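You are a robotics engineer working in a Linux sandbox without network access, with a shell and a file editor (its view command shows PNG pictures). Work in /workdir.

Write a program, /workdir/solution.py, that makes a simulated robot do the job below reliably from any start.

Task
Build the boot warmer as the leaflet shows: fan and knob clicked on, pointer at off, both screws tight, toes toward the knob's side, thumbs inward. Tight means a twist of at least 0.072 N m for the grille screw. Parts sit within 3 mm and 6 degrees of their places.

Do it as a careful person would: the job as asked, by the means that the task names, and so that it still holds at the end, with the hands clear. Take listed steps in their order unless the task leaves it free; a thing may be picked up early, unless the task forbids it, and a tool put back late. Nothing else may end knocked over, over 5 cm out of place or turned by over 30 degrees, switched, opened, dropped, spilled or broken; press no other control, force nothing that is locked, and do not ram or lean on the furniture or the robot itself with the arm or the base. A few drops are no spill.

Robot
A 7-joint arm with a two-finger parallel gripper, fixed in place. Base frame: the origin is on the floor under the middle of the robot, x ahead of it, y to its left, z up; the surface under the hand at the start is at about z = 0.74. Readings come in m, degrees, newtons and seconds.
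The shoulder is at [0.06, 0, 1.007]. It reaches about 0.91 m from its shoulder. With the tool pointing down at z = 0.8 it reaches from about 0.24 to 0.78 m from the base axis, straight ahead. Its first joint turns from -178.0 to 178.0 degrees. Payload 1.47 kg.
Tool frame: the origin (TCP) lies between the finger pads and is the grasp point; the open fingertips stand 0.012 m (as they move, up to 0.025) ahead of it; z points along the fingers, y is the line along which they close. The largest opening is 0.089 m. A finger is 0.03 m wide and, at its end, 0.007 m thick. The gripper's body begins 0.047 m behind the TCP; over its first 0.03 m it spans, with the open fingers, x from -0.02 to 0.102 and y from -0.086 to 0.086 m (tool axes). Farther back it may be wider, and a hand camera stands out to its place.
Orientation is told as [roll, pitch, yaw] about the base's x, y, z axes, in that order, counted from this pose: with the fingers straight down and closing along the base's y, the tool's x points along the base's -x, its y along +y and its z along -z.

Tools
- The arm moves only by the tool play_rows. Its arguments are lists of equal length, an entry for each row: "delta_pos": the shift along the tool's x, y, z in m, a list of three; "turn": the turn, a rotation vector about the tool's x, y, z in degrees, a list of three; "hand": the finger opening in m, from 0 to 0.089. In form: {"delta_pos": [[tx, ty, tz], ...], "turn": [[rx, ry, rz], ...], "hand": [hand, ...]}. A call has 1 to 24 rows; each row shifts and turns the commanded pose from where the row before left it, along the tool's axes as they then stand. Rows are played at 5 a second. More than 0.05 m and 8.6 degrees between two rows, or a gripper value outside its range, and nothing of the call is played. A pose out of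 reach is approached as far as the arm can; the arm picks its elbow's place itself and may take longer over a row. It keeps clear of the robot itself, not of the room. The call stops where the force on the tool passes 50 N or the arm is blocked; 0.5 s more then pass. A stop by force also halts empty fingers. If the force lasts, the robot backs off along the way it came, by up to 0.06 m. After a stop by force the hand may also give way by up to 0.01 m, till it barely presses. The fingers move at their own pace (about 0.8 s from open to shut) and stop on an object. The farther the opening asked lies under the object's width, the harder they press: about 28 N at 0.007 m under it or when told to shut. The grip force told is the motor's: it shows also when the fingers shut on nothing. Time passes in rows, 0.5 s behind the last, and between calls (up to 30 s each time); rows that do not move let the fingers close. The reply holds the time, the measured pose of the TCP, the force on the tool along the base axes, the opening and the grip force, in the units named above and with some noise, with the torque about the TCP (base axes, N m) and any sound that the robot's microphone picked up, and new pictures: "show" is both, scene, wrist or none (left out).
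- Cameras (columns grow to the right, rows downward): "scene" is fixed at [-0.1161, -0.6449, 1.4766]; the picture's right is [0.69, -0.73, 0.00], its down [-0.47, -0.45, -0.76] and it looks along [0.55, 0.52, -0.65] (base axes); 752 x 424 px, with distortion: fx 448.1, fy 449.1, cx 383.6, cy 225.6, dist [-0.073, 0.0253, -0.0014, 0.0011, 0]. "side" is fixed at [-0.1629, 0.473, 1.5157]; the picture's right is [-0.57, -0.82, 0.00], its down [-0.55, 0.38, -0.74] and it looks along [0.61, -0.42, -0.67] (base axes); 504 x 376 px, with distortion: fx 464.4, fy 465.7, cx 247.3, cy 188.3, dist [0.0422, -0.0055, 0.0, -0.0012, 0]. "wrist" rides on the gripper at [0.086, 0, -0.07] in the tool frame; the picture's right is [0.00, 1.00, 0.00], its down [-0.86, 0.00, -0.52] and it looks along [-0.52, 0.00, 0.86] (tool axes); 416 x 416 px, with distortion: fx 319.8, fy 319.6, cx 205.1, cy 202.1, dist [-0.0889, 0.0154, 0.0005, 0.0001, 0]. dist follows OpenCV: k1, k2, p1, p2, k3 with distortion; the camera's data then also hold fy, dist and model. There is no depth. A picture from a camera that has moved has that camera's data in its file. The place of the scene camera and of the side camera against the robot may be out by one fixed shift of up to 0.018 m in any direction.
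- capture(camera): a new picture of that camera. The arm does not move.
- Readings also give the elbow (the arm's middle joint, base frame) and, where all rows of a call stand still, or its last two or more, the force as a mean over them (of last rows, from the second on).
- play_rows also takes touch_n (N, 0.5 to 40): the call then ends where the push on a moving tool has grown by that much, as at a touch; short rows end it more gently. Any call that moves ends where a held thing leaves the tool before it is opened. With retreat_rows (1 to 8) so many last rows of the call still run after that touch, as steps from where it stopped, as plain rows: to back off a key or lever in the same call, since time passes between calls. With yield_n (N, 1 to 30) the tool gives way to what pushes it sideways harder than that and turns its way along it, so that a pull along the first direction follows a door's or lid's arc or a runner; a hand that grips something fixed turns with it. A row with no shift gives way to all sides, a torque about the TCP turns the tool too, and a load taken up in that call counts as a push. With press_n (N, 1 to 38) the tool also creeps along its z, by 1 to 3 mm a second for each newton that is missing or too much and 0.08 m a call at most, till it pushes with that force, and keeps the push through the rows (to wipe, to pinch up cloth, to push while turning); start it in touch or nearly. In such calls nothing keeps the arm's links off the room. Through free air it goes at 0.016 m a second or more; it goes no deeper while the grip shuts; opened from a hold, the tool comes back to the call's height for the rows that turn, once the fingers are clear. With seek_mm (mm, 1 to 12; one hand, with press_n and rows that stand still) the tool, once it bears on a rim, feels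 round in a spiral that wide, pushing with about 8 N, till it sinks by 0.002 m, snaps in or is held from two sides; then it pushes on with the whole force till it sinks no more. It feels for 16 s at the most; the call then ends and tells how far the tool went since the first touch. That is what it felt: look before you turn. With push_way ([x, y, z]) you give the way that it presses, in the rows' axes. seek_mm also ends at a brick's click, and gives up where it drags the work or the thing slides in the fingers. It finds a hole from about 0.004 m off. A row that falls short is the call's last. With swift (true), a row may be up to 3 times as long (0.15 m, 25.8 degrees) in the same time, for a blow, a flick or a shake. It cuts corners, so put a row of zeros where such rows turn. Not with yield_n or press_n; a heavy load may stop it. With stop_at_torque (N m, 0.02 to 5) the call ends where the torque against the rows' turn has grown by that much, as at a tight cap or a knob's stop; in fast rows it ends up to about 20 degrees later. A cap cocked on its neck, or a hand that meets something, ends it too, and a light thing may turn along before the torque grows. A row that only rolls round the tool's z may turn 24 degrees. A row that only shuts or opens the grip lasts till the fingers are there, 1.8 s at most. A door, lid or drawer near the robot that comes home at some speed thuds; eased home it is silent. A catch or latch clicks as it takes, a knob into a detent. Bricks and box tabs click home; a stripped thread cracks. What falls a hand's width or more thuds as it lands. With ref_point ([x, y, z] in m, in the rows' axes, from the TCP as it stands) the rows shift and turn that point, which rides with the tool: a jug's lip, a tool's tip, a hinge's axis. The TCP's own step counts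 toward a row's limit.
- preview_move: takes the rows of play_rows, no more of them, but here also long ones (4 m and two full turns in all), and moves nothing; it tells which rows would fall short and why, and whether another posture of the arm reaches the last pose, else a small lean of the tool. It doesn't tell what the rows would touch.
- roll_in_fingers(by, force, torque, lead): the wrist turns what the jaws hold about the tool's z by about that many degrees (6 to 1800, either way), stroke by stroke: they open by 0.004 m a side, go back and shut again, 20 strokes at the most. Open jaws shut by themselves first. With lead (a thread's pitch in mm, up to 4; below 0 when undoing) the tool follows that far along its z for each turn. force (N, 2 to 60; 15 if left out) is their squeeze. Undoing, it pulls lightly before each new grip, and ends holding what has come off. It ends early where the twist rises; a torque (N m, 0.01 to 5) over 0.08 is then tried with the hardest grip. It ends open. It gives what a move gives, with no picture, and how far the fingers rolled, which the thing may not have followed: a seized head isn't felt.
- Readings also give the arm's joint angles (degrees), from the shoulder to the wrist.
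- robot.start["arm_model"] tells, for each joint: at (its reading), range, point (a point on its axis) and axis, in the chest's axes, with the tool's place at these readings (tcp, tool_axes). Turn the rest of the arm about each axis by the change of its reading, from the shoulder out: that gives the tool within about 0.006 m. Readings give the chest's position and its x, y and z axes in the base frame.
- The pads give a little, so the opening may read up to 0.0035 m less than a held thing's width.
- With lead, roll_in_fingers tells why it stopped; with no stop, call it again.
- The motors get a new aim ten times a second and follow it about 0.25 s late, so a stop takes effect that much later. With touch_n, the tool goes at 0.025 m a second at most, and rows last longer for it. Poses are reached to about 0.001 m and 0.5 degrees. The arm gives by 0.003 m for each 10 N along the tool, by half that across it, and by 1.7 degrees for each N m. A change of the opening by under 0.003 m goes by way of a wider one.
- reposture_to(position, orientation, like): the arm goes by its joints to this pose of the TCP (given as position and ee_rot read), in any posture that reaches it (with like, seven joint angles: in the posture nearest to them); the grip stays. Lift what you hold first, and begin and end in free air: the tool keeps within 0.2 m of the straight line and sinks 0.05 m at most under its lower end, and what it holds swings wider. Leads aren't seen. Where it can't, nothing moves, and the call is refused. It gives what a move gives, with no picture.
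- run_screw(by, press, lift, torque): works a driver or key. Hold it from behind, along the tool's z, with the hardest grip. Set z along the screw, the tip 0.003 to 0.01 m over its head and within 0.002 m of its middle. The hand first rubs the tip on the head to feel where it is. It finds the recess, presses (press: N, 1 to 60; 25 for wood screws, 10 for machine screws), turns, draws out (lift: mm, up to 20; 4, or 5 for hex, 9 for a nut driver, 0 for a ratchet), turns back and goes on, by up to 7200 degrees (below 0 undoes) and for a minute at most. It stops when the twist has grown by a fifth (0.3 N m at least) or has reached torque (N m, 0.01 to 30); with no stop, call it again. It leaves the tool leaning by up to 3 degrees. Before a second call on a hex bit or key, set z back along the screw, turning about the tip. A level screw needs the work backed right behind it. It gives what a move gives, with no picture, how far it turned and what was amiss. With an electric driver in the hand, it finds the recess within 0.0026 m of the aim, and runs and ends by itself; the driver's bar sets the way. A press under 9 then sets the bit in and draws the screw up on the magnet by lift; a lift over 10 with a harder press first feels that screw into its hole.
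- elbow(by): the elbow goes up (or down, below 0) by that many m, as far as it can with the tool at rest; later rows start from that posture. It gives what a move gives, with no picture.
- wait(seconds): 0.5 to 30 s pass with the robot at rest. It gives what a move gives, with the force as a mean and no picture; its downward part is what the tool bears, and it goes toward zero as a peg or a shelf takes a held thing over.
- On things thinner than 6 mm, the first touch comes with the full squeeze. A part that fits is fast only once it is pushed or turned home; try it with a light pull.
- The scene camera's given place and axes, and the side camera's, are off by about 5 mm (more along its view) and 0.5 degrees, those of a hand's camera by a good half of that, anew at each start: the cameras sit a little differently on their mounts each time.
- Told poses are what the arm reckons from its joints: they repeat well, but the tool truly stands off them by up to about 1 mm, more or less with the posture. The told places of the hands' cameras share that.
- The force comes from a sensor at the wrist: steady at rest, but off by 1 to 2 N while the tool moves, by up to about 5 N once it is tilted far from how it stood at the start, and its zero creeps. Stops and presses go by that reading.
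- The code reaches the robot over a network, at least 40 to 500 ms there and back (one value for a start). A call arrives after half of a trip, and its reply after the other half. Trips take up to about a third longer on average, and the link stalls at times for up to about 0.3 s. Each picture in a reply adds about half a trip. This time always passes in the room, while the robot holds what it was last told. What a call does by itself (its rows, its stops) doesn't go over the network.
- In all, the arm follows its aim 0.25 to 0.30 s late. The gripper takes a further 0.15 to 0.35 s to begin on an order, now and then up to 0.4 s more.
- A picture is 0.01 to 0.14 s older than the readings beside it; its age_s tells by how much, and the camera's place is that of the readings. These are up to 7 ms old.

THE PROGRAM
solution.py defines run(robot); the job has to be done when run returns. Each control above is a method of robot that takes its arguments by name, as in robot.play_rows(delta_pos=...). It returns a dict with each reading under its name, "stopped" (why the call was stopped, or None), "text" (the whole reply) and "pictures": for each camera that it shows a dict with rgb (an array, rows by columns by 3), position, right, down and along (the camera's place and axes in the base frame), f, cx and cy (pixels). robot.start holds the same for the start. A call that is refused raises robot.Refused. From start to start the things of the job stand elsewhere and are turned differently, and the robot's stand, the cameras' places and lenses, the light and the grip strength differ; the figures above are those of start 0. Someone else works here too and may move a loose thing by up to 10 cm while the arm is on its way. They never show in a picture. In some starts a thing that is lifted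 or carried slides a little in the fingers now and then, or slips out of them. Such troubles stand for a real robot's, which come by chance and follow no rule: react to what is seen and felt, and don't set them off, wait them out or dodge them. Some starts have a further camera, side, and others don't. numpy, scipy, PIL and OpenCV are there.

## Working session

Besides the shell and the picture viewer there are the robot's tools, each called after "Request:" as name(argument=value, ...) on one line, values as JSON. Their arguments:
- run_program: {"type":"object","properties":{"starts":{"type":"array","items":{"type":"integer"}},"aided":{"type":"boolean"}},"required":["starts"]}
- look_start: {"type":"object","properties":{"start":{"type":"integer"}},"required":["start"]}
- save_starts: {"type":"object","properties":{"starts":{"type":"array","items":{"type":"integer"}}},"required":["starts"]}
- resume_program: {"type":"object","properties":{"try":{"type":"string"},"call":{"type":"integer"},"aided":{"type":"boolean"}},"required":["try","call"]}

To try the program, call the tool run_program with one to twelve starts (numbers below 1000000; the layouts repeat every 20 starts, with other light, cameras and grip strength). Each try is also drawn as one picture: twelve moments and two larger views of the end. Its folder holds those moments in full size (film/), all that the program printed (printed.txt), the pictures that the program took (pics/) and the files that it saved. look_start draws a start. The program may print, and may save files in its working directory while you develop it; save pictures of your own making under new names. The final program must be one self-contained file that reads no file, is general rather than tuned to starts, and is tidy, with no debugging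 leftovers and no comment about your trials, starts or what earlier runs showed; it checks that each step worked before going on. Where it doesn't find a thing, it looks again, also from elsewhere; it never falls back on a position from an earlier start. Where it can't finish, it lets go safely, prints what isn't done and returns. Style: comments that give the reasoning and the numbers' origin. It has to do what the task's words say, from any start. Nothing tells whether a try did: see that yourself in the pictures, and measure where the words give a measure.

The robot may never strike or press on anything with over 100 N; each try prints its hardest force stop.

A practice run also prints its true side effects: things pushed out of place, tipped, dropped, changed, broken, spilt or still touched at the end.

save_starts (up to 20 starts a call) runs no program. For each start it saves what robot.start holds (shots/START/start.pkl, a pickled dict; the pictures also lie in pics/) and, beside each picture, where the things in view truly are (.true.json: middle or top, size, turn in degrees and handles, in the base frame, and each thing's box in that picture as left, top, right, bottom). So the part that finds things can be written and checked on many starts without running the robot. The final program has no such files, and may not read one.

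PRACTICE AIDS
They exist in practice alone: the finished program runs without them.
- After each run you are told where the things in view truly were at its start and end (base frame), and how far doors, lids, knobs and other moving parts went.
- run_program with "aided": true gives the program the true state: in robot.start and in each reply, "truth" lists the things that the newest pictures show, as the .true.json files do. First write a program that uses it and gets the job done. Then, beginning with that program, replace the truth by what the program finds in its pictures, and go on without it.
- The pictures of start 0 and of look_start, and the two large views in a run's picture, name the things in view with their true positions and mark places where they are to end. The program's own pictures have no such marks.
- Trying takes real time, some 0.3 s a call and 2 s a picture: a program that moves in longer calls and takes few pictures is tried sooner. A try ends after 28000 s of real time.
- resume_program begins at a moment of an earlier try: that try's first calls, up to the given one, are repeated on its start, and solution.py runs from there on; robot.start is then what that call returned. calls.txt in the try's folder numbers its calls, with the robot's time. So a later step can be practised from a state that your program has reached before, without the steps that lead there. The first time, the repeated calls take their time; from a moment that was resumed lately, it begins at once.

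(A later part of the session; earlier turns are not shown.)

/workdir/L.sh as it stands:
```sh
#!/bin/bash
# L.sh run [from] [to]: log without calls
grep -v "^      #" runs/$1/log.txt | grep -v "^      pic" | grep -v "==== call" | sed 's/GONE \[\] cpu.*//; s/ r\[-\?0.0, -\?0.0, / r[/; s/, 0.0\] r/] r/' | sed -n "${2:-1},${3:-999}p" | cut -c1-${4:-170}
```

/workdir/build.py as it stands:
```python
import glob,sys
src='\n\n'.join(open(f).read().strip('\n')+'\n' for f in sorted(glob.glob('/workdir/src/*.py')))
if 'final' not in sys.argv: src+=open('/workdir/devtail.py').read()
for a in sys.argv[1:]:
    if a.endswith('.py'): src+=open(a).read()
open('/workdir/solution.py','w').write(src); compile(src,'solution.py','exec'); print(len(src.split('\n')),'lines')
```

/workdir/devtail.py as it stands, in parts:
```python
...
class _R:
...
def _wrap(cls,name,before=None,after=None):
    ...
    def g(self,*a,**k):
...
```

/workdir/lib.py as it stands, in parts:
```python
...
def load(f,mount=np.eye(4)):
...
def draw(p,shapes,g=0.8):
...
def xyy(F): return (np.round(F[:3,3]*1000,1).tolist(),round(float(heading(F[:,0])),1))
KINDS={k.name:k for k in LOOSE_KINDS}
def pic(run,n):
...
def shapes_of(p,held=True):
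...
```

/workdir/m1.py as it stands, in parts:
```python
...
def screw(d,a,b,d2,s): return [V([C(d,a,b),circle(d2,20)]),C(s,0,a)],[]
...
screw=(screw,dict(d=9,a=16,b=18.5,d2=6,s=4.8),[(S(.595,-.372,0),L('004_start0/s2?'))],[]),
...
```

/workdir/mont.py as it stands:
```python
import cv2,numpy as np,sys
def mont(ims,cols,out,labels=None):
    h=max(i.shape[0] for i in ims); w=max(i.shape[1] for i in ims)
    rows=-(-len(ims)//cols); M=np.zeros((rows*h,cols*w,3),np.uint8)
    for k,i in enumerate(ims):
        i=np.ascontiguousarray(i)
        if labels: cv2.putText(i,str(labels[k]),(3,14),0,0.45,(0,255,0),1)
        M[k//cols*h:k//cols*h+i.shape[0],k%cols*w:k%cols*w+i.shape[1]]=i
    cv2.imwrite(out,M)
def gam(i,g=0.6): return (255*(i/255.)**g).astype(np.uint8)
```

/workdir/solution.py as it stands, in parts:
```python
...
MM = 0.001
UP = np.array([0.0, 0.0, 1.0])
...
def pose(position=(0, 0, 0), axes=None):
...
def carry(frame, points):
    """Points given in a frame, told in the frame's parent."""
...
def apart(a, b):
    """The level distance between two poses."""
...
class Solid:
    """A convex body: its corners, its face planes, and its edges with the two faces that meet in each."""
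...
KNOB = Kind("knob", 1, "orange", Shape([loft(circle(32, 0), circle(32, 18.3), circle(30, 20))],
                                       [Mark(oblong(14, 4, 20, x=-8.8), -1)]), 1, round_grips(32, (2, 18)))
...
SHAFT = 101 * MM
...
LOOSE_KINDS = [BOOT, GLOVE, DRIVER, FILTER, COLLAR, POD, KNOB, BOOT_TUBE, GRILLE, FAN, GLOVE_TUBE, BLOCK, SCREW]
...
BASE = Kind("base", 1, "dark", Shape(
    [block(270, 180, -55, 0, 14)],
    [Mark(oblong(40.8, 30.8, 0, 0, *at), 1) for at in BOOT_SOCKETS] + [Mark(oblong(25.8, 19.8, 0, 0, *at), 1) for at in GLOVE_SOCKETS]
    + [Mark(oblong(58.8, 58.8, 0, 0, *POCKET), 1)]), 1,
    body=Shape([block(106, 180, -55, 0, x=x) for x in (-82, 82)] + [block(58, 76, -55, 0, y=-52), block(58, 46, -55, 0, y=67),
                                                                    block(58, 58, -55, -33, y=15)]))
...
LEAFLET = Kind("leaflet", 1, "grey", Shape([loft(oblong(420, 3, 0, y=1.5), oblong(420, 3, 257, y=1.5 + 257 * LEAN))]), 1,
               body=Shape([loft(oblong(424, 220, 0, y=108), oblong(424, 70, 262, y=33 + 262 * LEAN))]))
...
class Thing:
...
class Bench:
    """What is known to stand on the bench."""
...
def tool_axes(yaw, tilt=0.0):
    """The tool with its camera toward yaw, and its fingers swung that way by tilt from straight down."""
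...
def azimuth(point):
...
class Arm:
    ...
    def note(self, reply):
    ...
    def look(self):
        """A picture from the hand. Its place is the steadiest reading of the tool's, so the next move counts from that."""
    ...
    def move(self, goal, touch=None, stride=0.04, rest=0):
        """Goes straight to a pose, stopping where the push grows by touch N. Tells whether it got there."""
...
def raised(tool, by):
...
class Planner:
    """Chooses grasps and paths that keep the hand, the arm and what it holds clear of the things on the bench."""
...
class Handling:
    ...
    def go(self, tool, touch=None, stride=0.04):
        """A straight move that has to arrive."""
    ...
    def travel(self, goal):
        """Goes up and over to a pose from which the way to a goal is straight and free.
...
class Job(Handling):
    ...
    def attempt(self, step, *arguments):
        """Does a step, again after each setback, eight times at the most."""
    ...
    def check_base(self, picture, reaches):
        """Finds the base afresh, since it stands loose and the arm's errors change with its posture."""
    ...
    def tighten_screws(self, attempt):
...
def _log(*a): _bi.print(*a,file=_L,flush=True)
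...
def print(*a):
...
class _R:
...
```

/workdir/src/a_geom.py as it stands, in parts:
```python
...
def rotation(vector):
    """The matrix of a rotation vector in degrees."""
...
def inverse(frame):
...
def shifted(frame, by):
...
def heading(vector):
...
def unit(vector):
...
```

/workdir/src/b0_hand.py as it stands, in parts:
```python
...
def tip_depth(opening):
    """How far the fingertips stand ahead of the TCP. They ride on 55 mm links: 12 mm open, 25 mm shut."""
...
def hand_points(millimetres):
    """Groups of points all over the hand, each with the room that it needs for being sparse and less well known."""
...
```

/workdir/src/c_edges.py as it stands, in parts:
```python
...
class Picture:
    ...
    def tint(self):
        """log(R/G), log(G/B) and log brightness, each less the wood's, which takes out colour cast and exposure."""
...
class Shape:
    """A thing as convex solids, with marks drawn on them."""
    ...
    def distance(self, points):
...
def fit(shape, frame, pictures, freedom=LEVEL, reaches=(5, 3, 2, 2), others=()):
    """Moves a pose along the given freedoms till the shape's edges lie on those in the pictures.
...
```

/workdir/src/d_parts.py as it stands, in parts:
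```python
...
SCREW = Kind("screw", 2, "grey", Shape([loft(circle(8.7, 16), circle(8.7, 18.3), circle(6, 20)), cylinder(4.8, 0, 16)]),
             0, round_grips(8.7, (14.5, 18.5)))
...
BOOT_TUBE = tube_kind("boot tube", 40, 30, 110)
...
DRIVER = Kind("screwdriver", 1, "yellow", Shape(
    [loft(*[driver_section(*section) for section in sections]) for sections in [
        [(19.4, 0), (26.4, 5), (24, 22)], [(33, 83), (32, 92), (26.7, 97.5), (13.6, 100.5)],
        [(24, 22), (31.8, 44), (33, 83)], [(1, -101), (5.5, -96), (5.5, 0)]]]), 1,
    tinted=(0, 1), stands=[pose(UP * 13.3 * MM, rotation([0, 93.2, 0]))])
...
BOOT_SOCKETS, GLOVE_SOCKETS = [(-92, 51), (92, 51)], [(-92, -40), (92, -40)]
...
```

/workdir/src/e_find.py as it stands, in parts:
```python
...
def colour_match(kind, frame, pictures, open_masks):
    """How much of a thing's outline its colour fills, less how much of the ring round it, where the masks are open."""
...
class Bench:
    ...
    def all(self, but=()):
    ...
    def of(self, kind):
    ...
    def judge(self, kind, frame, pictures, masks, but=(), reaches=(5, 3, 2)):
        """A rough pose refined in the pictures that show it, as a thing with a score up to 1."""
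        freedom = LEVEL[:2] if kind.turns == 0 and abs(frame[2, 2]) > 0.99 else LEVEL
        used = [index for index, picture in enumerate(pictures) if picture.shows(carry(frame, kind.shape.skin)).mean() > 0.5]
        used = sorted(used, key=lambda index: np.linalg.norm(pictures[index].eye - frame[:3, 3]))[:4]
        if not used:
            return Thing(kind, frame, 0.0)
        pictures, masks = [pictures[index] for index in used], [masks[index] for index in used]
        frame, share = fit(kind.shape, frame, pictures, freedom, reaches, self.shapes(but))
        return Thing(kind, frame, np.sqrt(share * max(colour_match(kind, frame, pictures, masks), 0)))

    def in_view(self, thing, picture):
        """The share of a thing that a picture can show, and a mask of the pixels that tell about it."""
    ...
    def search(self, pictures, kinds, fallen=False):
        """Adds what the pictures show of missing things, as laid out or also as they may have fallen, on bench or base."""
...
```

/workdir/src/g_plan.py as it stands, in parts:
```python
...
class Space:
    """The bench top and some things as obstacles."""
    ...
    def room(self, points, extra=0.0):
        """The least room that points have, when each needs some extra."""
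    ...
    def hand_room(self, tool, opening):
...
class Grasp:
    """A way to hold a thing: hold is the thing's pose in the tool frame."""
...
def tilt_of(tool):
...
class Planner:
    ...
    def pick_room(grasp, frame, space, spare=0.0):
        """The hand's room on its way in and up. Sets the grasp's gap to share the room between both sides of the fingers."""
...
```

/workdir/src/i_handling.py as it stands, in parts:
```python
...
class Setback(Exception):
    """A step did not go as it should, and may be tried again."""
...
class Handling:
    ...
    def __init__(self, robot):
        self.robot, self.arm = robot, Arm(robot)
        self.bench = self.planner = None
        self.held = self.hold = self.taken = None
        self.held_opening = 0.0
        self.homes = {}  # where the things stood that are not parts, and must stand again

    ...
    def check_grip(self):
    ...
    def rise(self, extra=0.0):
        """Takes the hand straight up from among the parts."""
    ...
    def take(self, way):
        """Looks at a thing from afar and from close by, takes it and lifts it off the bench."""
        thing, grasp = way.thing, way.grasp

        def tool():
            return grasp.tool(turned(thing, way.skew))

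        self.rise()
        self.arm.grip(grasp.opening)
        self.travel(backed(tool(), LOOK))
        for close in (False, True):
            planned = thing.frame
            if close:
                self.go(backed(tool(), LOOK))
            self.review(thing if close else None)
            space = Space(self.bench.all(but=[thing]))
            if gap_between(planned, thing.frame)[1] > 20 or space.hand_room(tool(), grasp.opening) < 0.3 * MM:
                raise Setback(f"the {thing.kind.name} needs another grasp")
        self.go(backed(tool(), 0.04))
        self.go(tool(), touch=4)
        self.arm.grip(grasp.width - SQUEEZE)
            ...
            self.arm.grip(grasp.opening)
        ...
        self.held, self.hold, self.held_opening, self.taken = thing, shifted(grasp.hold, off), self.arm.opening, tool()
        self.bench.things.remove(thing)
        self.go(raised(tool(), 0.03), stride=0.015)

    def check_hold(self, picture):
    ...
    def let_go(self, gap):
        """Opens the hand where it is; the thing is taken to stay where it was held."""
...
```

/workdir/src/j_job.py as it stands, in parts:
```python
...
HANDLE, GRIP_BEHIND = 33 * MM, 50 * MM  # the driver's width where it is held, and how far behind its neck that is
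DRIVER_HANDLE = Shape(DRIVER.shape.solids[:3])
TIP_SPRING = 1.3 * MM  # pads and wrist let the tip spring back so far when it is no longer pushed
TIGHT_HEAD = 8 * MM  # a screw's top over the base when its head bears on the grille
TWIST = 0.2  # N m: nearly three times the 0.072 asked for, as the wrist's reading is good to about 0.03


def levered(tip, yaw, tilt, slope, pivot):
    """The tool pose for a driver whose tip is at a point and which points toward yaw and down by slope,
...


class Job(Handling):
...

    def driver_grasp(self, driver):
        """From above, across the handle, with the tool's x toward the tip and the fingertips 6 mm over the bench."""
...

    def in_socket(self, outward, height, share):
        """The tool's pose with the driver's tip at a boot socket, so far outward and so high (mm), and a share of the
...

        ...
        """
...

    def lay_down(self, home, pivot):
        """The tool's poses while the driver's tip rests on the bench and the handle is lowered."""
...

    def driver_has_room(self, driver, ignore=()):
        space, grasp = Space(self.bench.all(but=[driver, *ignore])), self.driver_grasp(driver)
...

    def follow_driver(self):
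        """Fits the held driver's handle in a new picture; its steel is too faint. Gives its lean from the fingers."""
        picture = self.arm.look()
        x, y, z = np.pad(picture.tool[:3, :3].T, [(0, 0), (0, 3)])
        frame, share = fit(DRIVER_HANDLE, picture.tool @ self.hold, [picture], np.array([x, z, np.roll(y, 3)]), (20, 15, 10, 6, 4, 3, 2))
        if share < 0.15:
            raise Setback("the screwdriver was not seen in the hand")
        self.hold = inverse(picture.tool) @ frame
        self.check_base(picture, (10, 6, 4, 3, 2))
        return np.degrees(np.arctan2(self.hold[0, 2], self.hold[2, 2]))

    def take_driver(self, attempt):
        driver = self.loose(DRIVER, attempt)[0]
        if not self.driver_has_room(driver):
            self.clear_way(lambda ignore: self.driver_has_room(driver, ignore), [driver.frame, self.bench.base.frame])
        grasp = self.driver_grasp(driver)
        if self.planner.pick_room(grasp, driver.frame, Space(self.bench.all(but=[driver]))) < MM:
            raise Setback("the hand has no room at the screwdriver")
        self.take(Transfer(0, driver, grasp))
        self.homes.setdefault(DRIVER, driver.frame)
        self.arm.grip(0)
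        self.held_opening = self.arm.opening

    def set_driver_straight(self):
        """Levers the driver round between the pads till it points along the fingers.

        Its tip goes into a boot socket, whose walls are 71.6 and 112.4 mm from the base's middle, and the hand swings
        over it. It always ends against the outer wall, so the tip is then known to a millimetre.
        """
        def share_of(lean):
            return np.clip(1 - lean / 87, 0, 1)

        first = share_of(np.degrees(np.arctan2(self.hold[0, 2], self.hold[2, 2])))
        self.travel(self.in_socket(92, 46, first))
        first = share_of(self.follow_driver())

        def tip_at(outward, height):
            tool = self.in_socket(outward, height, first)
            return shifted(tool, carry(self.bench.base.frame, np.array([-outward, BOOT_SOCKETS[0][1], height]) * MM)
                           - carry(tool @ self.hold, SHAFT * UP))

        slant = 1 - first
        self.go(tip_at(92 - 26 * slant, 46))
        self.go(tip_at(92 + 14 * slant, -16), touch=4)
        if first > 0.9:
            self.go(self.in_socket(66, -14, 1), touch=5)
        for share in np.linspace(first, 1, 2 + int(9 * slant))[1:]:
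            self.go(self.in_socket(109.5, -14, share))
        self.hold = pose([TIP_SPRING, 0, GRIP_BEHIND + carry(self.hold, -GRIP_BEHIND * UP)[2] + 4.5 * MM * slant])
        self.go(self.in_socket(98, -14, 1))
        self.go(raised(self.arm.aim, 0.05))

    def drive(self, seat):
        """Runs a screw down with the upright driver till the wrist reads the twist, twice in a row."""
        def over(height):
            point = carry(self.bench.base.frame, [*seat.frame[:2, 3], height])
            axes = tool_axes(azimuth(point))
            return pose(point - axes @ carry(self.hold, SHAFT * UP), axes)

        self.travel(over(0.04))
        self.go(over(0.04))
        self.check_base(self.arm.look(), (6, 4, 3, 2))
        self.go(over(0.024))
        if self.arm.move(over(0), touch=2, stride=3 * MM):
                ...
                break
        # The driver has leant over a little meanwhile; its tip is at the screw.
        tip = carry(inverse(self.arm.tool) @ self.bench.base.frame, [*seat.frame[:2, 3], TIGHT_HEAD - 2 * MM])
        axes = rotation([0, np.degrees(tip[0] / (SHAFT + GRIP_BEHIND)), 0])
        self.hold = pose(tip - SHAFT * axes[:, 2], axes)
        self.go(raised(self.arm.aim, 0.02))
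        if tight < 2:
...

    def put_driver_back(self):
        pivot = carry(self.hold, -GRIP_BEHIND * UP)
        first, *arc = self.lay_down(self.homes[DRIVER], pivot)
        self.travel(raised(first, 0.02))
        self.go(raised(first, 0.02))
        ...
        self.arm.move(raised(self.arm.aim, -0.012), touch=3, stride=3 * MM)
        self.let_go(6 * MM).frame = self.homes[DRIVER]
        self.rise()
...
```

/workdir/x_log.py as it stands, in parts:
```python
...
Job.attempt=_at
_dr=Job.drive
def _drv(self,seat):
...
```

```bash
cd /workdir; cat > res.py <<'E'
"""res.py run call [patches]: builds solution.py that continues from the snapshot at<call>.p; prints the call to resume from"""
import sys,base64,zlib,subprocess,re,glob
run,call=sys.argv[1],int(sys.argv[2])
blob=base64.b64encode(zlib.compress(open(f'runs/{run}/at{call:04d}.p','rb').read())).decode()
calls=[int(m[1]) for m in re.finditer(r'^      #(\d+) ',open(f'runs/{run}/log.txt').read(),re.M) if int(m[1])<=call]
open('x_res.py','w').write(f'''
_BLOB={blob!r}
def _load(robot):
    import base64,zlib
    S=_pk.loads(zlib.decompress(base64.b64decode(_BLOB))); st=S['state']; r=_R(robot); now=robot.start; r.start=S['start']
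    j=Job(r); j.arm.note(now); j.arm.aim=S['aim']; j.arm.hand=S['hand']; j.arm.mount=st['mount']; _N[0]={calls[-1]}
    K={{k.name:k for k in LOOSE_KINDS}}; b=Bench.__new__(Bench); b.base=Thing(BASE,st['base']); b.leaflet=Thing(LEAFLET,st['leaflet']); b.things=[]; b.bare=S['bare']; b.top=Solid(S['top'])
    for n,F,f in st['things']: t=Thing(K[n],F); t.fitted=f; b.things.append(t)
    j.bench=b; j.planner=Planner(j.arm.chain,b); j.homes={{K[k]:v for k,v in S['homes'].items()}}
    for seat,d in zip(j.seats,S['done']):
        if d: seat.thing=min([t for t in b.things if t.kind is seat.kind],key=lambda t:apart(t.frame,b.base.frame@seat.frame))
    j.loose_screws=j.loose_screws[2-S['screws']:]
    return j
def _go_on(j):
    for seat in j.seats:
        if seat.kind is KNOB and j.loose_screws: j.attempt(j.tighten_screws)
        if not seat.thing: j.attempt(j.fit_part,seat)
def run(robot):
    try: _go_on(_load(robot))
    except Exception: _log(_tb.format_exc()); raise
''')
subprocess.run(['python3','build.py','x_res.py']+sys.argv[3:]); print('resume from call',calls[-1])
E
grep "==== call.*tighten" runs/032_start[123]/log.txt
cat > x_drv.py <<'E'

def _rows(self,steps,**k):
    a=self.arm; a.note(self.robot.play_rows(delta_pos=[[0,0,z] for z,t in steps],turn=[[0,0,t] for z,t in steps],hand=[0.0]*len(steps),**k)); a.aim=a.tool; return a.reply
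def _drive(self,seat):
    def over(height,turn=0):
        point=carry(self.bench.base.frame,[*seat.frame[:2,3],height]); return pose(point+self.hold[2,3]*UP+SHAFT*UP,tool_axes(azimuth(point)+turn))
    self.travel(over(0.04)); self.go(over(0.04)); self.check_base(self.arm.look(),(6,4,3,2))
    self.go(over(0.024)); self.go(over(0.024,135))
    self.arm.move(over(0,135),touch=2,stride=3*MM); _log('touched')
    for k in range(13):
        _rows(self,[(1.5*MM,0)]+[(0.05*MM,22.5)]*4,stop_at_torque=0.2)
        if not self.arm.reply['stopped']: _rows(self,[(0.05*MM,22.5)]*8,stop_at_torque=0.2)
        if self.arm.reply['stopped']: break
        _rows(self,[(-5*MM,0)]+[(0,-22.5)]*12); self.arm.look()
        _rows(self,[(3*MM,0)]*3,touch_n=2)
    _log('strokes',k)
    for k in range(3): _rows(self,[(0,2)])
    self.go(raised(self.arm.aim,0.02)); self.arm.look()
    self.hold=pose([0,0,self.hold[2,3]])
Job.drive=_drive
_in_s=Job.in_socket
Job.in_socket=lambda s,o,h,sh:_in_s(s,110.8 if o==109.5 else o,h,sh)
_fd=Job.follow_driver
def _fol(s):
    if s.hold[2,2]>.9: s.check_base(s.arm.look(),(10,6,4,3,2)); return 0
    return _fd(s)
Job.follow_driver=_fol
def _go_on(j): j.tighten_screws(0)
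E
python3 res.py 032_start3 $(grep "==== call.*tighten" runs/032_start3/log.txt | awk '{print $4}') x_drv.py
```

```text
runs/032_start1/log.txt:[240] ==== call 188 tighten_screws []
runs/032_start2/log.txt:[273] ==== call 207 tighten_screws []
runs/032_start3/log.txt:[268] ==== call 190 tighten_screws []
2079 lines
resume from call 189
```

Request:
resume_program(try="runs/032_start3", call=189)

```text
start 3: the program ran to its end; ended at 577 s after 187 calls; force stops 0; side effects: none; picture: runs/033_start3/film.png
truly, at the start (base frame, m): filter pad middle [0.548, -0.13, 0.748], turned -169.0 degrees; fan grille middle [0.689, -0.313, 0.752], turned -85.0 degrees; scent pod middle [0.373, 0.272, 0.758], turned 170.0 degrees; boot tube middle [0.726, 0.295, 0.795], turned -167.0 degrees; drip collar middle [0.405, 0.507, 0.746], turned 64.0 degrees; boot nozzle middle [0.466, 0.307, 0.77], turned 170.0 degrees; glove tube middle [0.395, 0.356, 0.772], turned -158.0 degrees; glove nozzle middle [0.351, -0.086, 0.775], turned 159.0 degrees; scent pod middle [0.305, 0.361, 0.758], turned -77.0 degrees; boot tube middle [0.508, 0.466, 0.795], turned -139.0 degrees; drip collar middle [0.633, 0.484, 0.746], turned -13.0 degrees; boot nozzle middle [0.586, 0.354, 0.77], turned 99.0 degrees; glove tube middle [0.659, 0.258, 0.772], turned 120.0 degrees; glove nozzle middle [0.401, -0.327, 0.775], turned -32.0 degrees; fan wheel middle [0.638, -0.117, 0.752], turned -71.0 degrees; grille screw middle [0.457, -0.109, 0.75], turned -69.0 degrees
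truly, at the end (base frame, m): filter pad middle [0.529, 0.1, 0.795], turned 90.0 degrees; fan grille middle [0.53, 0.1, 0.807], turned -90.0 degrees; scent pod middle [0.373, 0.272, 0.758], turned 170.0 degrees; boot tube middle [0.726, 0.295, 0.795], turned -167.0 degrees; drip collar middle [0.405, 0.507, 0.746], turned 64.0 degrees; boot nozzle middle [0.466, 0.307, 0.77], turned 170.0 degrees; glove tube middle [0.395, 0.356, 0.772], turned -158.0 degrees; glove nozzle middle [0.351, -0.086, 0.775], turned 159.0 degrees; scent pod middle [0.305, 0.361, 0.758], turned -77.0 degrees; boot tube middle [0.508, 0.466, 0.795], turned -139.0 degrees; drip collar middle [0.633, 0.484, 0.746], turned -13.0 degrees; boot nozzle middle [0.586, 0.354, 0.77], turned 99.0 degrees; glove tube middle [0.659, 0.258, 0.772], turned 120.0 degrees; glove nozzle middle [0.401, -0.327, 0.775], turned -32.0 degrees; fan wheel middle [0.529, 0.1, 0.772], turned -120.0 degrees; timer knob middle [0.377, -0.208, 0.75], turned 120.0 degrees
```

```bash
cd /workdir; python3 - <<'E'
import re
L=open('runs/033_start3/log.txt').read().split('\n'); on=False; out=''
for l in L:
    if l.startswith('touched'): on=True; out+='\nTOUCHED\n'
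    if l.startswith('strokes'): out+='\n'+l+'\n'
    if 'tightened' in l: on=False
    m=re.search(r'play(\d+) (T\d)? ?t(\d+) p\[(.*?), (.*?), (.*?)\].*F\[(.*?)\] Tz(\S+) .*q7 (\S+) (.*)',l)
    if on and m:
        if m[1]=='13': out+='\n'; continue
        out+=f"{m[1]}{m[2] or ''}: z{float(m[6])*1e3:.1f} F{m[7].replace(' ','')} T{m[8]}{'*' if 'stop' in m[10] or 'force' in m[10] else ''} | "
print(out)
E
```

```text
TOUCHED
5: z982.0 F0.2,0.7,2.2 T0.0 | 8: z981.6 F-0.5,-0.1,3.2 T0.01 | 
3T2: z981.8 F-0.5,0.1,0.6 T0.0* | 5: z981.6 F0.1,0.5,2.1 T-0.01 | 8: z981.1 F-0.6,0.8,4.7 T0.0 | 
3T2: z981.1 F-0.6,-0.1,0.3 T0.0* | 5: z980.9 F-0.5,0.4,2.7 T-0.01 | 8: z980.4 F-0.4,0.7,4.2 T0.0 | 
3T2: z976.0 F0.0,0.0,0.4 T0.0* | 5: z975.8 F0.1,0.6,3.0 T0.0 | 8: z975.5 F-0.6,1.4,4.4 T0.0 | 
3T2: z975.4 F-0.1,0.5,0.2 T0.0* | 5: z975.1 F0.3,-0.8,2.6 T-0.01 | 8: z974.7 F-0.4,0.2,4.3 T0.01 | 
3T2: z974.7 F0.0,0.2,0.3 T0.0* | 5: z974.5 F-0.1,0.1,3.1 T0.0 | 8: z974.1 F-0.2,0.0,3.9 T0.01 | 
3T2: z974.9 F0.4,0.3,-0.9 T0.0* | 5: z974.2 F-0.1,0.5,-0.1 T0.01 | 8: z973.7 F-0.3,0.3,3.2 T0.0 | 
3T2: z973.5 F-0.3,0.6,0.2 T0.0* | 5: z973.5 F-0.1,0.4,2.3 T0.0 | 8: z973.0 F-1.2,1.0,4.3 T0.0 | 
3T2: z972.8 F-0.3,0.6,0.0 T0.01* | 5: z972.8 F0.4,0.2,2.9 T0.06 | 8: z972.7 F0.3,0.4,1.9 T-0.03* | 
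strokes 8
1: z972.7 F-0.7,-0.2,2.9 T0.0 | 1: z972.7 F0.2,0.2,-0.3 T0.0 | 1: z972.7 F0.6,0.6,-0.6 T0.0 | 2: z993.4 F-0.2,0.1,-0.9 T-0.01 | 
TOUCHED
5: z980.4 F-0.1,0.2,2.6 T0.0 | 8: z980.1 F0.0,-0.6,3.9 T0.0 | 
3T2: z980.0 F0.0,0.2,-0.1 T0.0* | 5: z979.8 F0.2,-0.3,1.8 T0.0 | 8: z979.3 F0.1,-0.2,3.6 T-0.01 | 
3T2: z977.3 F0.0,0.2,0.3 T0.0* | 5: z977.1 F0.8,0.1,2.2 T-0.01 | 8: z976.7 F-0.1,-0.8,3.6 T0.0 | 
3T2: z976.6 F0.0,0.1,0.4 T0.0* | 5: z976.4 F0.8,0.6,1.8 T0.0 | 8: z976.2 F-0.3,-0.3,3.6 T0.01 | 
3T2: z976.0 F-0.1,0.1,0.0 T0.0* | 5: z975.8 F-0.4,0.0,2.4 T0.0 | 8: z975.5 F-0.6,-0.1,3.8 T0.0 | 
3T2: z971.6 F-0.1,0.2,0.1 T0.0* | 5: z971.4 F-0.7,-0.5,3.8 T0.0 | 8: z970.7 F2.0,-0.5,2.6 T0.02 | 
3T2: z971.4 F0.1,0.2,0.0 T0.01* | 5: z971.2 F-0.1,-0.1,3.6 T0.01 | 8: z970.7 F0.7,-0.4,3.0 T0.0 | 
3T2: z970.3 F-0.1,0.1,-0.1 T0.0* | 5: z970.1 F-0.2,0.0,2.3 T0.0 | 8: z969.8 F-0.1,0.1,3.6 T0.01 | 
3T2: z968.6 F-0.3,0.4,-1.0 T0.0* | 5: z966.2 F-1.7,2.5,-0.4 T0.01 | 8: z966.4 F1.1,-1.1,1.3 T0.05 | 
3T2: z968.5 F0.1,0.6,-1.2 T-0.01* | 5: z967.1 F-0.6,1.4,-0.6 T0.01 | 8: z965.9 F1.2,-0.8,-0.2 T0.01 | 
3T2: z968.6 F-0.1,0.2,-1.0 T0.0* | 5: z965.7 F-0.5,1.3,-1.0 T0.01 | 8: z965.5 F1.0,-0.8,-0.7 T0.01 | 
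3T2: z965.6 F-0.4,0.5,-0.1 T0.01* | 5: z965.6 F-1.4,0.7,3.6 T0.03 | 8: z965.5 F1.3,-0.4,5.0 T0.01 | 
3T2: z965.7 F-0.3,0.3,0.0 T0.01* | 5: z965.7 F-0.4,1.0,2.8 T0.01 | 8: z965.7 F1.4,-0.7,4.9 T0.02 | 
3T2: z965.9 F0.1,0.4,-0.3 T0.0* | 
strokes 12
1: z965.9 F-0.2,0.0,-0.2 T0.0 | 1: z965.9 F0.2,0.1,-0.3 T0.0 | 1: z965.9 F0.0,0.2,-0.1 T0.0 | 2: z985.3 F-0.1,0.4,-0.9 T0.0 | 
```

```bash
cd /workdir; python3 - <<'E'
s=open('src/j_job.py').read()
a=s.index('    def follow_driver'); b=s.index('    def take_driver')
s=s[:a]+'''    def follow_driver(self):
        """Finds how the driver leans and has slid between the pads, by its yellow neck and cap; its steel is too faint."""
        picture = self.arm.look()
        mask = np.ones_like(picture.clear)

        def match(state):
            return colour_match(DRIVER, picture.tool @ driver_hold(*state), [picture], [mask])

        rough = max(itertools.product(range(-20, 105, 4), (4 * MM, 12 * MM, 20 * MM)), key=match)
        best = max(itertools.product(rough[0] + np.arange(-4, 4.1), rough[1] + np.arange(-6, 6.1, 2) * MM), key=match)
        if match(best) < 0.3:
            raise Setback("the screwdriver was not seen in the hand")
        self.hold = driver_hold(*best)
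        self.check_base(picture, (10, 6, 4, 3, 2))
        return best

'''+s[b:]
a=s.index('    def set_driver_straight'); b=s.index('    def put_driver_back')
s=s[:a]+'''    def set_driver_straight(self):
        """Levers the driver round between the pads till it points along the fingers.

        Its tip goes into a boot socket, whose walls are 71.6 and 112.4 mm from the base's middle, and the hand swings
        over it. It ends against the outer wall, 1.2 mm farther than the shaft allows, since it springs back by that.
        """
        def tip_at(outward, height):
            tool, point = self.in_socket(outward, height, 1 - slant), np.array([-outward, BOOT_SOCKETS[0][1], height]) * MM
            return shifted(tool, carry(self.bench.base.frame, point) - carry(tool @ self.hold, SHAFT * UP))

        self.travel(self.in_socket(92, 46, max(self.hold[2, 2], 0)))
        slant = np.clip(self.follow_driver()[0] / 87, 0, 1)
        self.go(tip_at(92 - 26 * slant, 46))
        self.go(tip_at(92 + 14 * slant, -16), touch=4)
        deep = -14 + (20 * MM - carry(self.hold, -GRIP_BEHIND * UP)[2]) / MM * (slant > 0.5) * 0
        if slant < 0.1:
            self.go(shifted(self.in_socket(66, -14, 1), (self.arm.aim[2, 3] - self.in_socket(66, -14, 1)[2, 3]) * UP))
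        for share in np.linspace(1 - slant, 1, 2 + int(9 * slant))[1:]:
            self.go(self.in_socket(110.8, -18, share))
        self.go(self.in_socket(98, -18, 1))
        self.go(raised(self.arm.aim, 0.06))
        lean, grip = self.follow_driver()
        if abs(lean) > 5:
            raise Setback("the screwdriver did not come straight")
        self.hold = driver_hold(0, grip)

    def drive(self, seat):
        """Runs a screw down with the upright driver till the wrist reads the twist, twice in a row."""
        def over(height):
            point = carry(self.bench.base.frame, [*seat.frame[:2, 3], height])
            return pose(point + (self.hold[2, 3] + SHAFT) * UP, tool_axes(azimuth(point)))

        self.travel(over(0.04))
        self.go(over(0.04))
        self.check_base(self.arm.look(), (6, 4, 3, 2))
        self.go(over(0.024))
        if self.arm.move(over(-0.004), touch=2, stride=1.5 * MM):
            raise Setback("the screwdriver did not meet the screw's head")
        self.go(raised(self.arm.aim, 6 * MM))
        tight = 0
        for _ in range(10):
            self.arm.note(self.robot.run_screw(by=3000, press=6, lift=4, torque=TWIST))
            self.arm.aim, reply = self.arm.tool, self.arm.reply
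            self.check_grip()
            tight = tight + 1 if "twist" in str(reply["stopped"]) else 0
            if tight > 1 and reply["turned"] < 90 or reply["stopped"] and not tight:
                break
        self.go(raised(self.arm.aim, 0.02))
        if tight < 2:
            raise Setback(f"a screw did not come tight ({reply['stopped']})")

'''+s[b:]
s=s.replace('''        deep = -14 + (20 * MM - carry(self.hold, -GRIP_BEHIND * UP)[2]) / MM * (slant > 0.5) * 0
''','')
s=s.replace('''            self.go(shifted(self.in_socket(66, -14, 1), (self.arm.aim[2, 3] - self.in_socket(66, -14, 1)[2, 3]) * UP))
''','''            self.go(self.in_socket(66, -18, 1))
''')
s=s.replace('''    def put_driver_back(self):
        pivot = carry(self.hold, -GRIP_BEHIND * UP)
        first, *arc = self.lay_down(self.homes[DRIVER], pivot)
''','''    def put_driver_back(self):
        self.rise()
        first, *arc = self.lay_down(self.homes[DRIVER], self.follow_driver()[1] * UP)
''')
s=s.replace('''DRIVER_HANDLE = Shape(DRIVER.shape.solids[:3])
TIP_SPRING = 1.3 * MM  # pads and wrist let the tip spring back so far when it is no longer pushed
TIGHT_HEAD = 8 * MM  # a screw's top over the base when its head bears on the grille
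''','')
s=s.replace('''def levered(''','''def driver_hold(lean, grip):
    """The driver's pose in the tool frame, when the middle of its handle is so far ahead of the TCP."""
    return pose(grip * UP, rotation([0, lean, 0])) @ pose(GRIP_BEHIND * UP)


def levered(''')
open('src/j_job.py','w').write(s)
s=open('devtail.py').read()
import re
s=re.sub(r"_wrap\(Job,'follow_driver'.*\n","_wrap(Job,'follow_driver',None,lambda s,c,r,t,*a:_log('   driver lean',r[0],'G',round(r[1]*1e3),f'cpu {t:.1f}'))\n",s)
open('devtail.py','w').write(s)
s=open('x_log.py').read(); open('x_log.py','w').write(s[:s.index('_dr=Job.drive')])
E
cat > t9.py <<'E'
from lib import *
for run in ['031_start0','031_start11','032_start1','032_start2','032_start3']:
    out=[]
    for f in sorted(glob.glob(f'runs/{run}/p[0-9]*.pkl')):
        p=pic(run,int(f[-7:-4]))
        if not p.state or p.state['held']!='screwdriver' or len(out)>8: continue
        mask=np.ones_like(p.clear); t=time.process_time()
        match=lambda st: colour_match(DRIVER,p.tool@driver_hold(*st),[p],[mask])
        rough=max(itertools.product(range(-20,105,4),(4*MM,12*MM,20*MM)),key=match)
        best=max(itertools.product(rough[0]+np.arange(-4,4.1),rough[1]+np.arange(-6,6.1,2)*MM),key=match)
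        out.append(f'p{p.n}:{best[0]:.0f}/{best[1]*1e3:.0f}/{match(best):.2f}')
    print(run,*out,f'{time.process_time()-t:.1f}s')
E
python3 t9.py; ./L.sh 032_start1 1 999 | tail -32 | head -20; ./L.sh 032_start5 1 999 | tail -42 | head -32 | grep -v "true-held\|   base"
```

```text
031_start0 p76:87/14/0.76 p77:87/14/0.76 p78:87/14/0.71 p79:-4/22/0.79 p80:1/22/0.74 p81:-5/20/0.76 p82:-6/20/0.74 p83:-8/18/0.68 0.2s
031_start11 p65:87/14/0.76 p66:87/14/0.79 p67:88/14/0.65 p68:-8/22/0.69 p69:-1/22/0.71 p70:-3/22/0.72 p76:90/12/0.73 p77:88/14/0.73 p78:87/14/0.77 0.2s
032_start1 p60:88/14/0.76 p61:98/24/0.73 p62:88/14/0.69 p63:-1/22/0.79 p64:-4/22/0.85 p65:4/22/0.68 p66:-3/22/0.83 p67:-1/20/0.68 0.2s
032_start2 p65:74/4/0.68 p66:75/8/0.68 p67:75/10/0.72 p68:-2/24/0.74 p69:-3/22/0.85 p70:-3/22/0.85 p71:-3/22/0.85 p72:-4/22/0.85 0.2s
032_start3 p61:87/14/0.73 p62:95/18/0.66 p63:100/24/0.68 p64:-4/26/0.70 p65:-2/20/0.79 p66:-2/22/0.77 p67:-1/20/0.81 p68:-3/20/0.79 p69:-2/16/0.80 0.3s
[876 #435] >>> setback the boot tube was not where it had been
[876] recover
[876] take boot tube (405.7,410.9,740.0;102.8) cost 1.6 w 40 gap 6.0 tilt 0 skew 0.0 tips [0.0, -0.0, 62.5] short 0
   review ['drip collar 0.49 0.2mm 0d'] 
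   review ['drip collar 0.49 0.1mm 0d'] GONE ['boot tube'] cpu 0.2
[885] look_around
   review [] 
   review ['drip collar 0.67 0.8mm 0d'] 
   search ['boot tube'] (False,) ['boot tube 0.73 (406.1,410.8,740.0;102.9)'] cpu 0.3
   search [] (True,) [] cpu 0.0
[894 #448] >>> setback the boot tube was not where it had been
[894] recover
[894] take boot tube (406.1,410.8,740.0;102.9) cost 1.6 w 40 gap 6.0 tilt 0 skew 0.0 tips [-0.0, -0.0, 62.5] short 0
   review ['drip collar 0.50 0.9mm 0d'] 
   review ['drip collar 0.50 0.3mm 0d'] GONE ['boot tube'] cpu 0.2
[902] look_around
   review [] 
   review ['drip collar 0.65 0.5mm 0d'] 
   search ['boot tube'] (False,) ['boot tube 0.74 (405.8,410.9,740.0;102.8)'] cpu 0.2
   search [] (True,) [] cpu 0.0
   press True left -0.8 short 0
   p49 true-seat ([0.4, 0.5, -0.3], 0, 0)
[208 #159] >>> fitted: screw
[208] take screw (662.5,-491.3,740.0;0.0) cost 6.2 w 9 gap 6.0 tilt 25 skew 0.0 tips [6.1, -10.5, 18.9] short 0
   review ['glove nozzle 0.79 4.4mm 2d'] GONE ['screw'] cpu 0.1
[214] look_around
   review ['glove nozzle 0.84 0.5mm 1d', 'glove nozzle 0.75 0.7mm 1d'] 
   review ['glove nozzle 0.85 0.4mm 1d'] 
   search ['screw'] (False,) ['screw 0.66 (660.8,-485.3,740.0;0.0)'] cpu 0.1
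   search [] (True,) [] cpu 0.0
[222 #170] >>> setback the screw was not where it had been
[222] recover
[222] take screw (660.8,-485.3,740.0;0.0) cost 6.2 w 9 gap 6.0 tilt 25 skew 0.0 tips [6.1, -10.5, 18.9] short 0
   review ['glove nozzle 0.83 0.7mm 2d', 'screw 0.47 1.9mm 0d'] 
   review ['glove nozzle 0.74 0.2mm 0d', 'screw 0.54 0.9mm 0d'] 
   press True left -0.9 short 0
   p60 true-seat None
[253 #196] >>> fitted: screw
[253] clear_way
[253 #196] >>> setback the hand has no room at the screwdriver
[253] recover
[253] clear_way
[253 #196] >>> setback the hand has no room at the screwdriver
```

```bash
cd /workdir; python3 - <<'E'
def sub(f,a,b,n=1):
    s=open(f).read(); assert s.count(a)>=1,(f,a); open(f,'w').write(s.replace(a,b) if n==0 else s.replace(a,b,n))
f='src/j_job.py'
sub(f,'''        self.travel(self.in_socket(92, 46, max(self.hold[2, 2], 0)))
        slant = np.clip(self.follow_driver()[0] / 87, 0, 1)
''','''        slant = np.clip(np.degrees(np.arctan2(self.hold[0, 2], self.hold[2, 2])) / 87, 0, 1)
        self.travel(tip_at(92 - 26 * slant, 46))
        self.check_base(self.arm.look(), (10, 6, 4, 3, 2))
''')
sub(f,'''        lean, grip = self.follow_driver()
        if abs(lean) > 5:
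''','''        lean, grip = self.follow_driver()
        if abs(lean) > 12:
''')
sub(f,'''        self.check_base(picture, (10, 6, 4, 3, 2))
        return best
''','''        return best
''')
sub(f,'''        """Finds how the driver leans and has slid between the pads, by its yellow neck and cap; its steel is too faint."""''',
'''        """Finds how the driver leans, to some 5 degrees, and how it has slid, by its yellow neck; its steel is too faint."""''')
sub(f,'''        self.go(raised(self.arm.aim, 0.02))
        if tight < 2:''','''        # The driver has leant over a little meanwhile; its tip is at the screw.
        tip = carry(inverse(self.arm.tool) @ self.bench.base.frame, [*seat.frame[:2, 3], 0.01])
        self.hold = driver_hold(np.degrees(tip[0] / (SHAFT + GRIP_BEHIND)), self.hold[2, 3] - GRIP_BEHIND)
        self.go(raised(self.arm.aim, 0.02))
        if tight < 2:''')
E
grep -n "picture\|GONE \['" runs/032_start1/log.txt | grep -B1 "GONE \['" | head -4 | cut -c1-60; python3 - <<'E'
from lib import *
import re
L=open('runs/032_start1/log.txt').read().split('\n'); n=[int(L[i-1].split()[1]) for i,l in enumerate(L) if "GONE ['boot" in l][0]
ims=[draw(p,shapes_of(p)) for p in [pic('032_start1',n-1),pic('032_start1',n),pic('032_start5',60)]]
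mont(ims,3,'v/a.png',[0,1,2])
p=pic('032_start1',n); s=p.state
print([(k,xyy(F)) for k,F,_ in pic('032_start5',60).state['things'] if k in('screwdriver','scent pod','drip collar','glove tube','boot nozzle')],xyy(pic('032_start5',60).state['base']))
E
```

```text
509:      picture 94
510:   review ['drip collar 0.73 0.1mm 0d'] GONE ['boot tube
--
572:      picture 106
[('boot nozzle', ([502.0, 212.8, 740.0], 179.9)), ('boot nozzle', ([676.0, -116.8, 740.0], -166.0)), ('screwdriver', ([375.3, -89.6, 753.3], -86.0)), ('drip collar', ([418.3, 247.3, 740.0], 67.4)), ('drip collar', ([451.5, 121.7, 740.0], 78.6)), ('scent pod', ([330.3, -253.2, 740.0], 156.8)), ('scent pod', ([340.9, 56.5, 740.0], 120.3)), ('glove tube', ([544.2, 125.6, 740.0], 54.4)), ('glove tube', ([314.2, 153.3, 740.0], 28.1))] ([513.2, -100.5, 795.0], -90.1)
```

View /workdir/v/a.png

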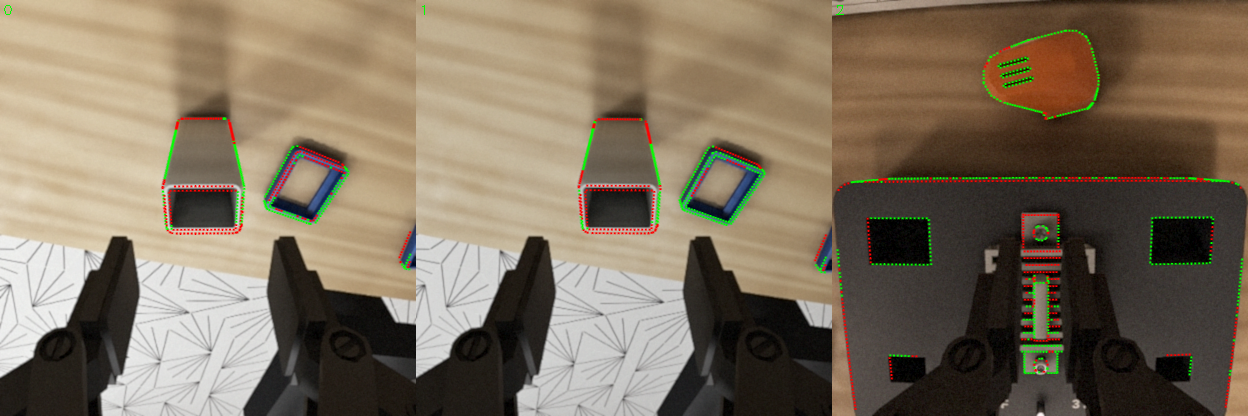

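```bash
cd /workdir; cat >> lib.py <<'E'
def job_at(run,call):
    S=pickle.load(open(f'/workdir/runs/{run}/at{call:04d}.p','rb')); st=S['state']
    class R: start=S['start']
    j=Job(R); j.arm.mount=st['mount']; b=Bench.__new__(Bench); b.base=Thing(BASE,st['base']); b.leaflet=Thing(LEAFLET,st['leaflet']); b.things=[]; b.bare=S['bare']; b.top=Solid(S['top'])
    for n,F,f in st['things']: t=Thing(KINDS[n],F); t.fitted=f; b.things.append(t)
    j.bench=b; j.planner=Planner(j.arm.chain,b); j.homes={KINDS[k]:v for k,v in S['homes'].items()}; return j
E
python3 - <<'E'
from lib import *
j=job_at('032_start5',196); d=j.bench.of(DRIVER)[0]; g=j.driver_grasp(d); T=g.tool(d.frame)
print(carry(inverse(j.bench.base.frame),T[:3,3]))
for t in j.bench.all(but=[d]):
    sp=Space([t]); r=[round(sp.room(carry(T,P),e)*1e3,1) for P,e in hand_points(45)]
    if min(r[1:])<8: print(t.kind.name,r)
for run in sorted(glob.glob('runs/03[0-2]_start*')):
    f=sorted(glob.glob(run+'/at*.p'))[0]; j=job_at(run[5:],int(f[-6:-2])); d=j.bench.of(DRIVER)[0]
    print(run,(carry(inverse(j.bench.base.frame)@d.frame,[[0,0,-.05],[0,0,.1]])[:,:2]*1e3).round().tolist(),j.driver_has_room(d))
p=pic('032_start1',94); j=job_at('032_start1',int(sorted(glob.glob('runs/032_start1/at*.p'))[-1][-6:-2])); t=[t for t in j.bench.of(BOOT_TUBE) if not t.fitted][0]
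F,sh=fit(t.kind.shape,t.frame,[p]); print(sh,colour_match(t.kind,F,[p],[j.bench.in_view(t,p)[1]]),p.tint[150,205],p.tint[210,205])
E
```

```text
[ 0.04002197 -0.13434764 -0.02455026]
base [np.float64(6.4), np.float64(-2.0), np.float64(21.9), 30.0]
runs/030_start0 [[0.0, -199.0], [-149.0, -203.0]] True
runs/030_start11 [[65.0, -160.0], [-81.0, -126.0]] True
runs/030_start15 [[97.0, -157.0], [-52.0, -143.0]] True
runs/030_start4 [[58.0, -194.0], [-91.0, -209.0]] True
runs/031_start0 [[0.0, -200.0], [-149.0, -204.0]] True
runs/031_start11 [[65.0, -161.0], [-81.0, -126.0]] True
runs/031_start15 [[97.0, -158.0], [-52.0, -139.0]] True
runs/031_start4 [[58.0, -194.0], [-91.0, -207.0]] True
runs/032_start1 [[-1.0, -184.0], [-150.0, -197.0]] True
runs/032_start2 [[-65.0, -148.0], [-204.0, -204.0]] True
runs/032_start3 [[51.0, -195.0], [-98.0, -185.0]] True
runs/032_start5 [[39.0, -135.0], [-110.0, -146.0]] False
0.7036139659835521 0.16903403790882232 [-0.00841379 -0.0621624  -0.5011196 ] [-0.14611816 -0.2001524  -1.3181221 ]
```

```bash
cd /workdir; python3 - <<'E'
def sub(f,a,b,n=1):
    s=open(f).read(); assert s.count(a)>=1,(f,a); open(f,'w').write(s.replace(a,b) if n==0 else s.replace(a,b,n))
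sub('src/e_find.py','''        return Thing(kind, frame, np.sqrt(share * max(colour_match(kind, frame, pictures, masks), 0)))''',
'''        # Grey sides can take on the wood's tint, so a long outline that fits very well makes up for the colour.
        colour = max(colour_match(kind, frame, pictures, masks), 0 if kind is SCREW else share - 0.33, 0)
        return Thing(kind, frame, np.sqrt(share * colour))''')
s=open('src/j_job.py').read()
a=s.index('    def driver_grasp'); b=s.index('    def in_socket')
s=s[:a]+'''    def driver_grasp(self, driver, ignore=()):
        """From above, across the handle, with the tool's x toward the tip and the fingertips 6 mm over the bench.

        The handle is round, so the hand may lean away from what stands close by. None if there is no room.
        """
        space, middle = Space(self.bench.all(but=[driver, *ignore])), carry(driver.frame, -GRIP_BEHIND * UP)
        for roll in (0, 6, -6, 12, -12):
            axes = tool_axes(heading(driver.frame[:3, 2])) @ rotation([roll, 0, 0])
            tool = pose(middle - axes[:, 2] * (tip_depth(HANDLE) - (10 - abs(roll) / 4) * MM), axes)
            grasp = Grasp(HANDLE, inverse(tool) @ driver.frame, 0)
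            if self.planner.pick_room(grasp, driver.frame, space) > 1.5 * MM:
                return grasp
        return None

'''+s[b:]
a=s.index('    def driver_has_room'); b=s.index('    def follow_driver')
s=s[:a]+'''    def driver_home(self, home, ignore=()):
        """The place nearest the driver's own where the hand has room to lay it down and open, or None."""
        space, aside = Space(self.bench.all(but=ignore)), unit(np.cross(UP, home[:3, 2]))
        for across, along in sorted(itertools.product((0, 12, -12, 24, -24), (0, 20, -20)), key=np.linalg.norm):
            place = shifted(home, MM * (across * aside + along * np.cross(aside, UP)))
            poses, body = self.lay_down(place, 20 * MM * UP), carry(place, DRIVER.shape.skin)
            if (self.bench.top.distance(body).max() < -0.01 or across == along == 0) and space.room(body + 5 * MM * UP) > 3 * MM \\
                    and all(space.hand_room(tool, HANDLE + 0.01) > 2 * MM for tool in poses):
                return place
        return None

    def driver_has_room(self, driver, ignore=()):
        space = Space(self.bench.all(but=[driver, *ignore]))
        return self.driver_grasp(driver, ignore) and self.driver_home(self.homes[DRIVER], [driver, *ignore]) is not None \\
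            and all(space.hand_room(self.in_socket(110, -18, share), HANDLE) > 3 * MM for share in np.linspace(0, 1, 11))

'''+s[b:]
s=s.replace('''        if not self.driver_has_room(driver):
''','''        if DRIVER not in self.handled:
            self.homes[DRIVER] = driver.frame
        if not self.driver_has_room(driver):
''')
s=s.replace('''        if self.planner.pick_room(grasp, driver.frame, Space(self.bench.all(but=[driver]))) < MM:
''','''        if not grasp:
''')
s=s.replace('''        self.homes.setdefault(DRIVER, driver.frame)
''','')
s=s.replace('''        first, *arc = self.lay_down(self.homes[DRIVER], self.follow_driver()[1] * UP)
''','''        home = self.driver_home(self.homes[DRIVER])
        if home is None:
            raise Setback("the screwdriver's place is taken")
        first, *arc = self.lay_down(home, self.follow_driver()[1] * UP)
''')
s=s.replace("self.let_go(6 * MM).frame = self.homes[DRIVER]","self.let_go(5 * MM).frame = home")
open('src/j_job.py','w').write(s)
sub('src/i_handling.py','''        self.homes = {}''','''        self.handled = set()  # the kinds of which one has been in the hand
        self.homes = {}''')
sub('src/i_handling.py','''        self.bench.things.remove(thing)
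        self.go(raised(tool(), 0.03)''','''        self.bench.things.remove(thing)
        self.handled.add(thing.kind)
        self.go(raised(tool(), 0.03)''')
E
python3 - <<'E'
from lib import *
for run in sorted(glob.glob('runs/03[0-2]_start*')):
    f=sorted(glob.glob(run+'/at*.p'))[0]; j=job_at(run[5:],int(f[-6:-2])); d=j.bench.of(DRIVER)[0]; j.homes[DRIVER]=d.frame; g=j.driver_grasp(d); h=j.driver_home(d.frame,[d])
    print(run[5:],g and round(tilt_of(g.tool(d.frame))),g and g.gap,h is not None and round(apart(h,d.frame),3),bool(j.driver_has_room(d)),end=' | ')
E
echo; for r in 032_start1 032_start2 032_start3 032_start5; do echo $r; grep -E "take |true-held|press|true-seat" runs/$r/log.txt | python3 -c "
import sys,re,numpy as np
out='';first=None
for l in sys.stdin:
    if 'take ' in l: out+='\n'+re.sub(r'\[\d+\] take (.*?) \(.*(w \d+) gap.*(tilt \d+).*(short \d+)',r'\1 \2 \3 \4',l.strip()); first=None
    elif 'true-held' in l:
        v=np.array(eval(re.search(r'\[.*\]',l)[0]))
        if first is None: first=v; out+=' '+l.split()[0]+str(v.round().astype(int)).replace('  ',' ')
        elif np.abs(v-first).max()>1.8 or int(l.split()[-3])>2: out+=' !'+l.split()[0]+str((v-first).round(1))+'t'+l.split()[-3]
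    elif 'press' in l: out+=' '+l.split()[1][0]+l.split()[3]
    elif 'None' not in l: out+=' seat z'+l.split(',')[2].strip(' ]')
print(out)" | awk -v r=$r 'r=="032_start3" || /!|F[0-9]/'; done
```

```text
030_start0 0 0.006 0.0 True | 030_start11 0 0.006 0.0 True | 030_start15 0 0.006 0.0 True | 030_start4 0 0.006 0.0 True | 031_start0 0 0.006 0.0 True | 031_start11 0 0.006 0.0 True | 031_start15 0 0.006 0.0 True | 031_start4 0 0.006 0.0 True | 032_start1 0 0.006 0.0 True | 032_start2 0 0.006 0.0 True | 032_start3 0 0.006 0.0 True | 032_start5 6 0.006 0.0 True | 
032_start1
032_start2
screw w 9 tilt 0 short 0 p49[0 0 0] !p50[ 0.   0.  -0.2]t3 T-0.9 seat z-0.3
032_start3

fan wheel w 16 tilt 0 short 0 p20[0 0 0] T0.1 seat z0.0
filter pad w 58 tilt 0 short 0 p28[0 0 0] T0.3 seat z0.0
grille w 8 tilt 0 short 0 p36[ 0 0 -1] T-0.0 seat z-0.5
screw w 9 tilt 0 short 0 p44[1 0 0] T-1.4 seat z-0.3
screw w 9 tilt 0 short 0 p52[1 0 0] F10.4 T-0.9 seat z-0.3
screwdriver w 33 tilt 0 short 0
knob w 32 tilt 0 short 0 p74[ 1 -1 0] T0.3
scent pod w 6 tilt 0 short 12 p82[0 0 0] T11.5 seat z0.0
scent pod w 6 tilt 0 short 12 p90[0 0 0] !p92[0.1 0.2 4.8]t0 !p93[ 0.4 -0.5  4.9]t0 T11.4 seat z0.0
boot tube w 40 tilt 0 short 0 p98[1 0 0] T0.3 seat z-0.0
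boot tube w 30 tilt 15 short 0 p106[-1 0 0] T0.2 seat z-0.0
drip collar w 50 tilt 0 short 20 p114[0 0 0] T21.6 seat z0.0
drip collar w 58 tilt 15 short 19 p122[1 0 0] !p124[-1.1  0.6  2.7]t2 !p125[-0.6  0.5  3.3]t1 T18.7 seat z0.0
boot nozzle w 47 tilt 0 short 0 p130[1 1 0] T-0.1 seat z0.0
boot nozzle w 47 tilt 0 short 0 p138[0 0 0] T-0.1 seat z0.0
glove tube w 25 tilt 15 short 0 p146[0 0 0] T-0.3 seat z-0.5
glove tube w 19 tilt 25 short 0 p154[-1 1 1] T0.0 seat z-0.5
glove nozzle w 26 tilt 25 short 0 p162[1 0 0] T-0.2 seat z-0.0
glove nozzle w 26 tilt 25 short 0 p170[1 0 0] T-0.1 seat z-0.0
032_start5
screw w 9 tilt 0 short 0 p44[1 0 0] !p47[-0.6 -0.4  0.1]t3 T-0.8 seat z-0.3
```

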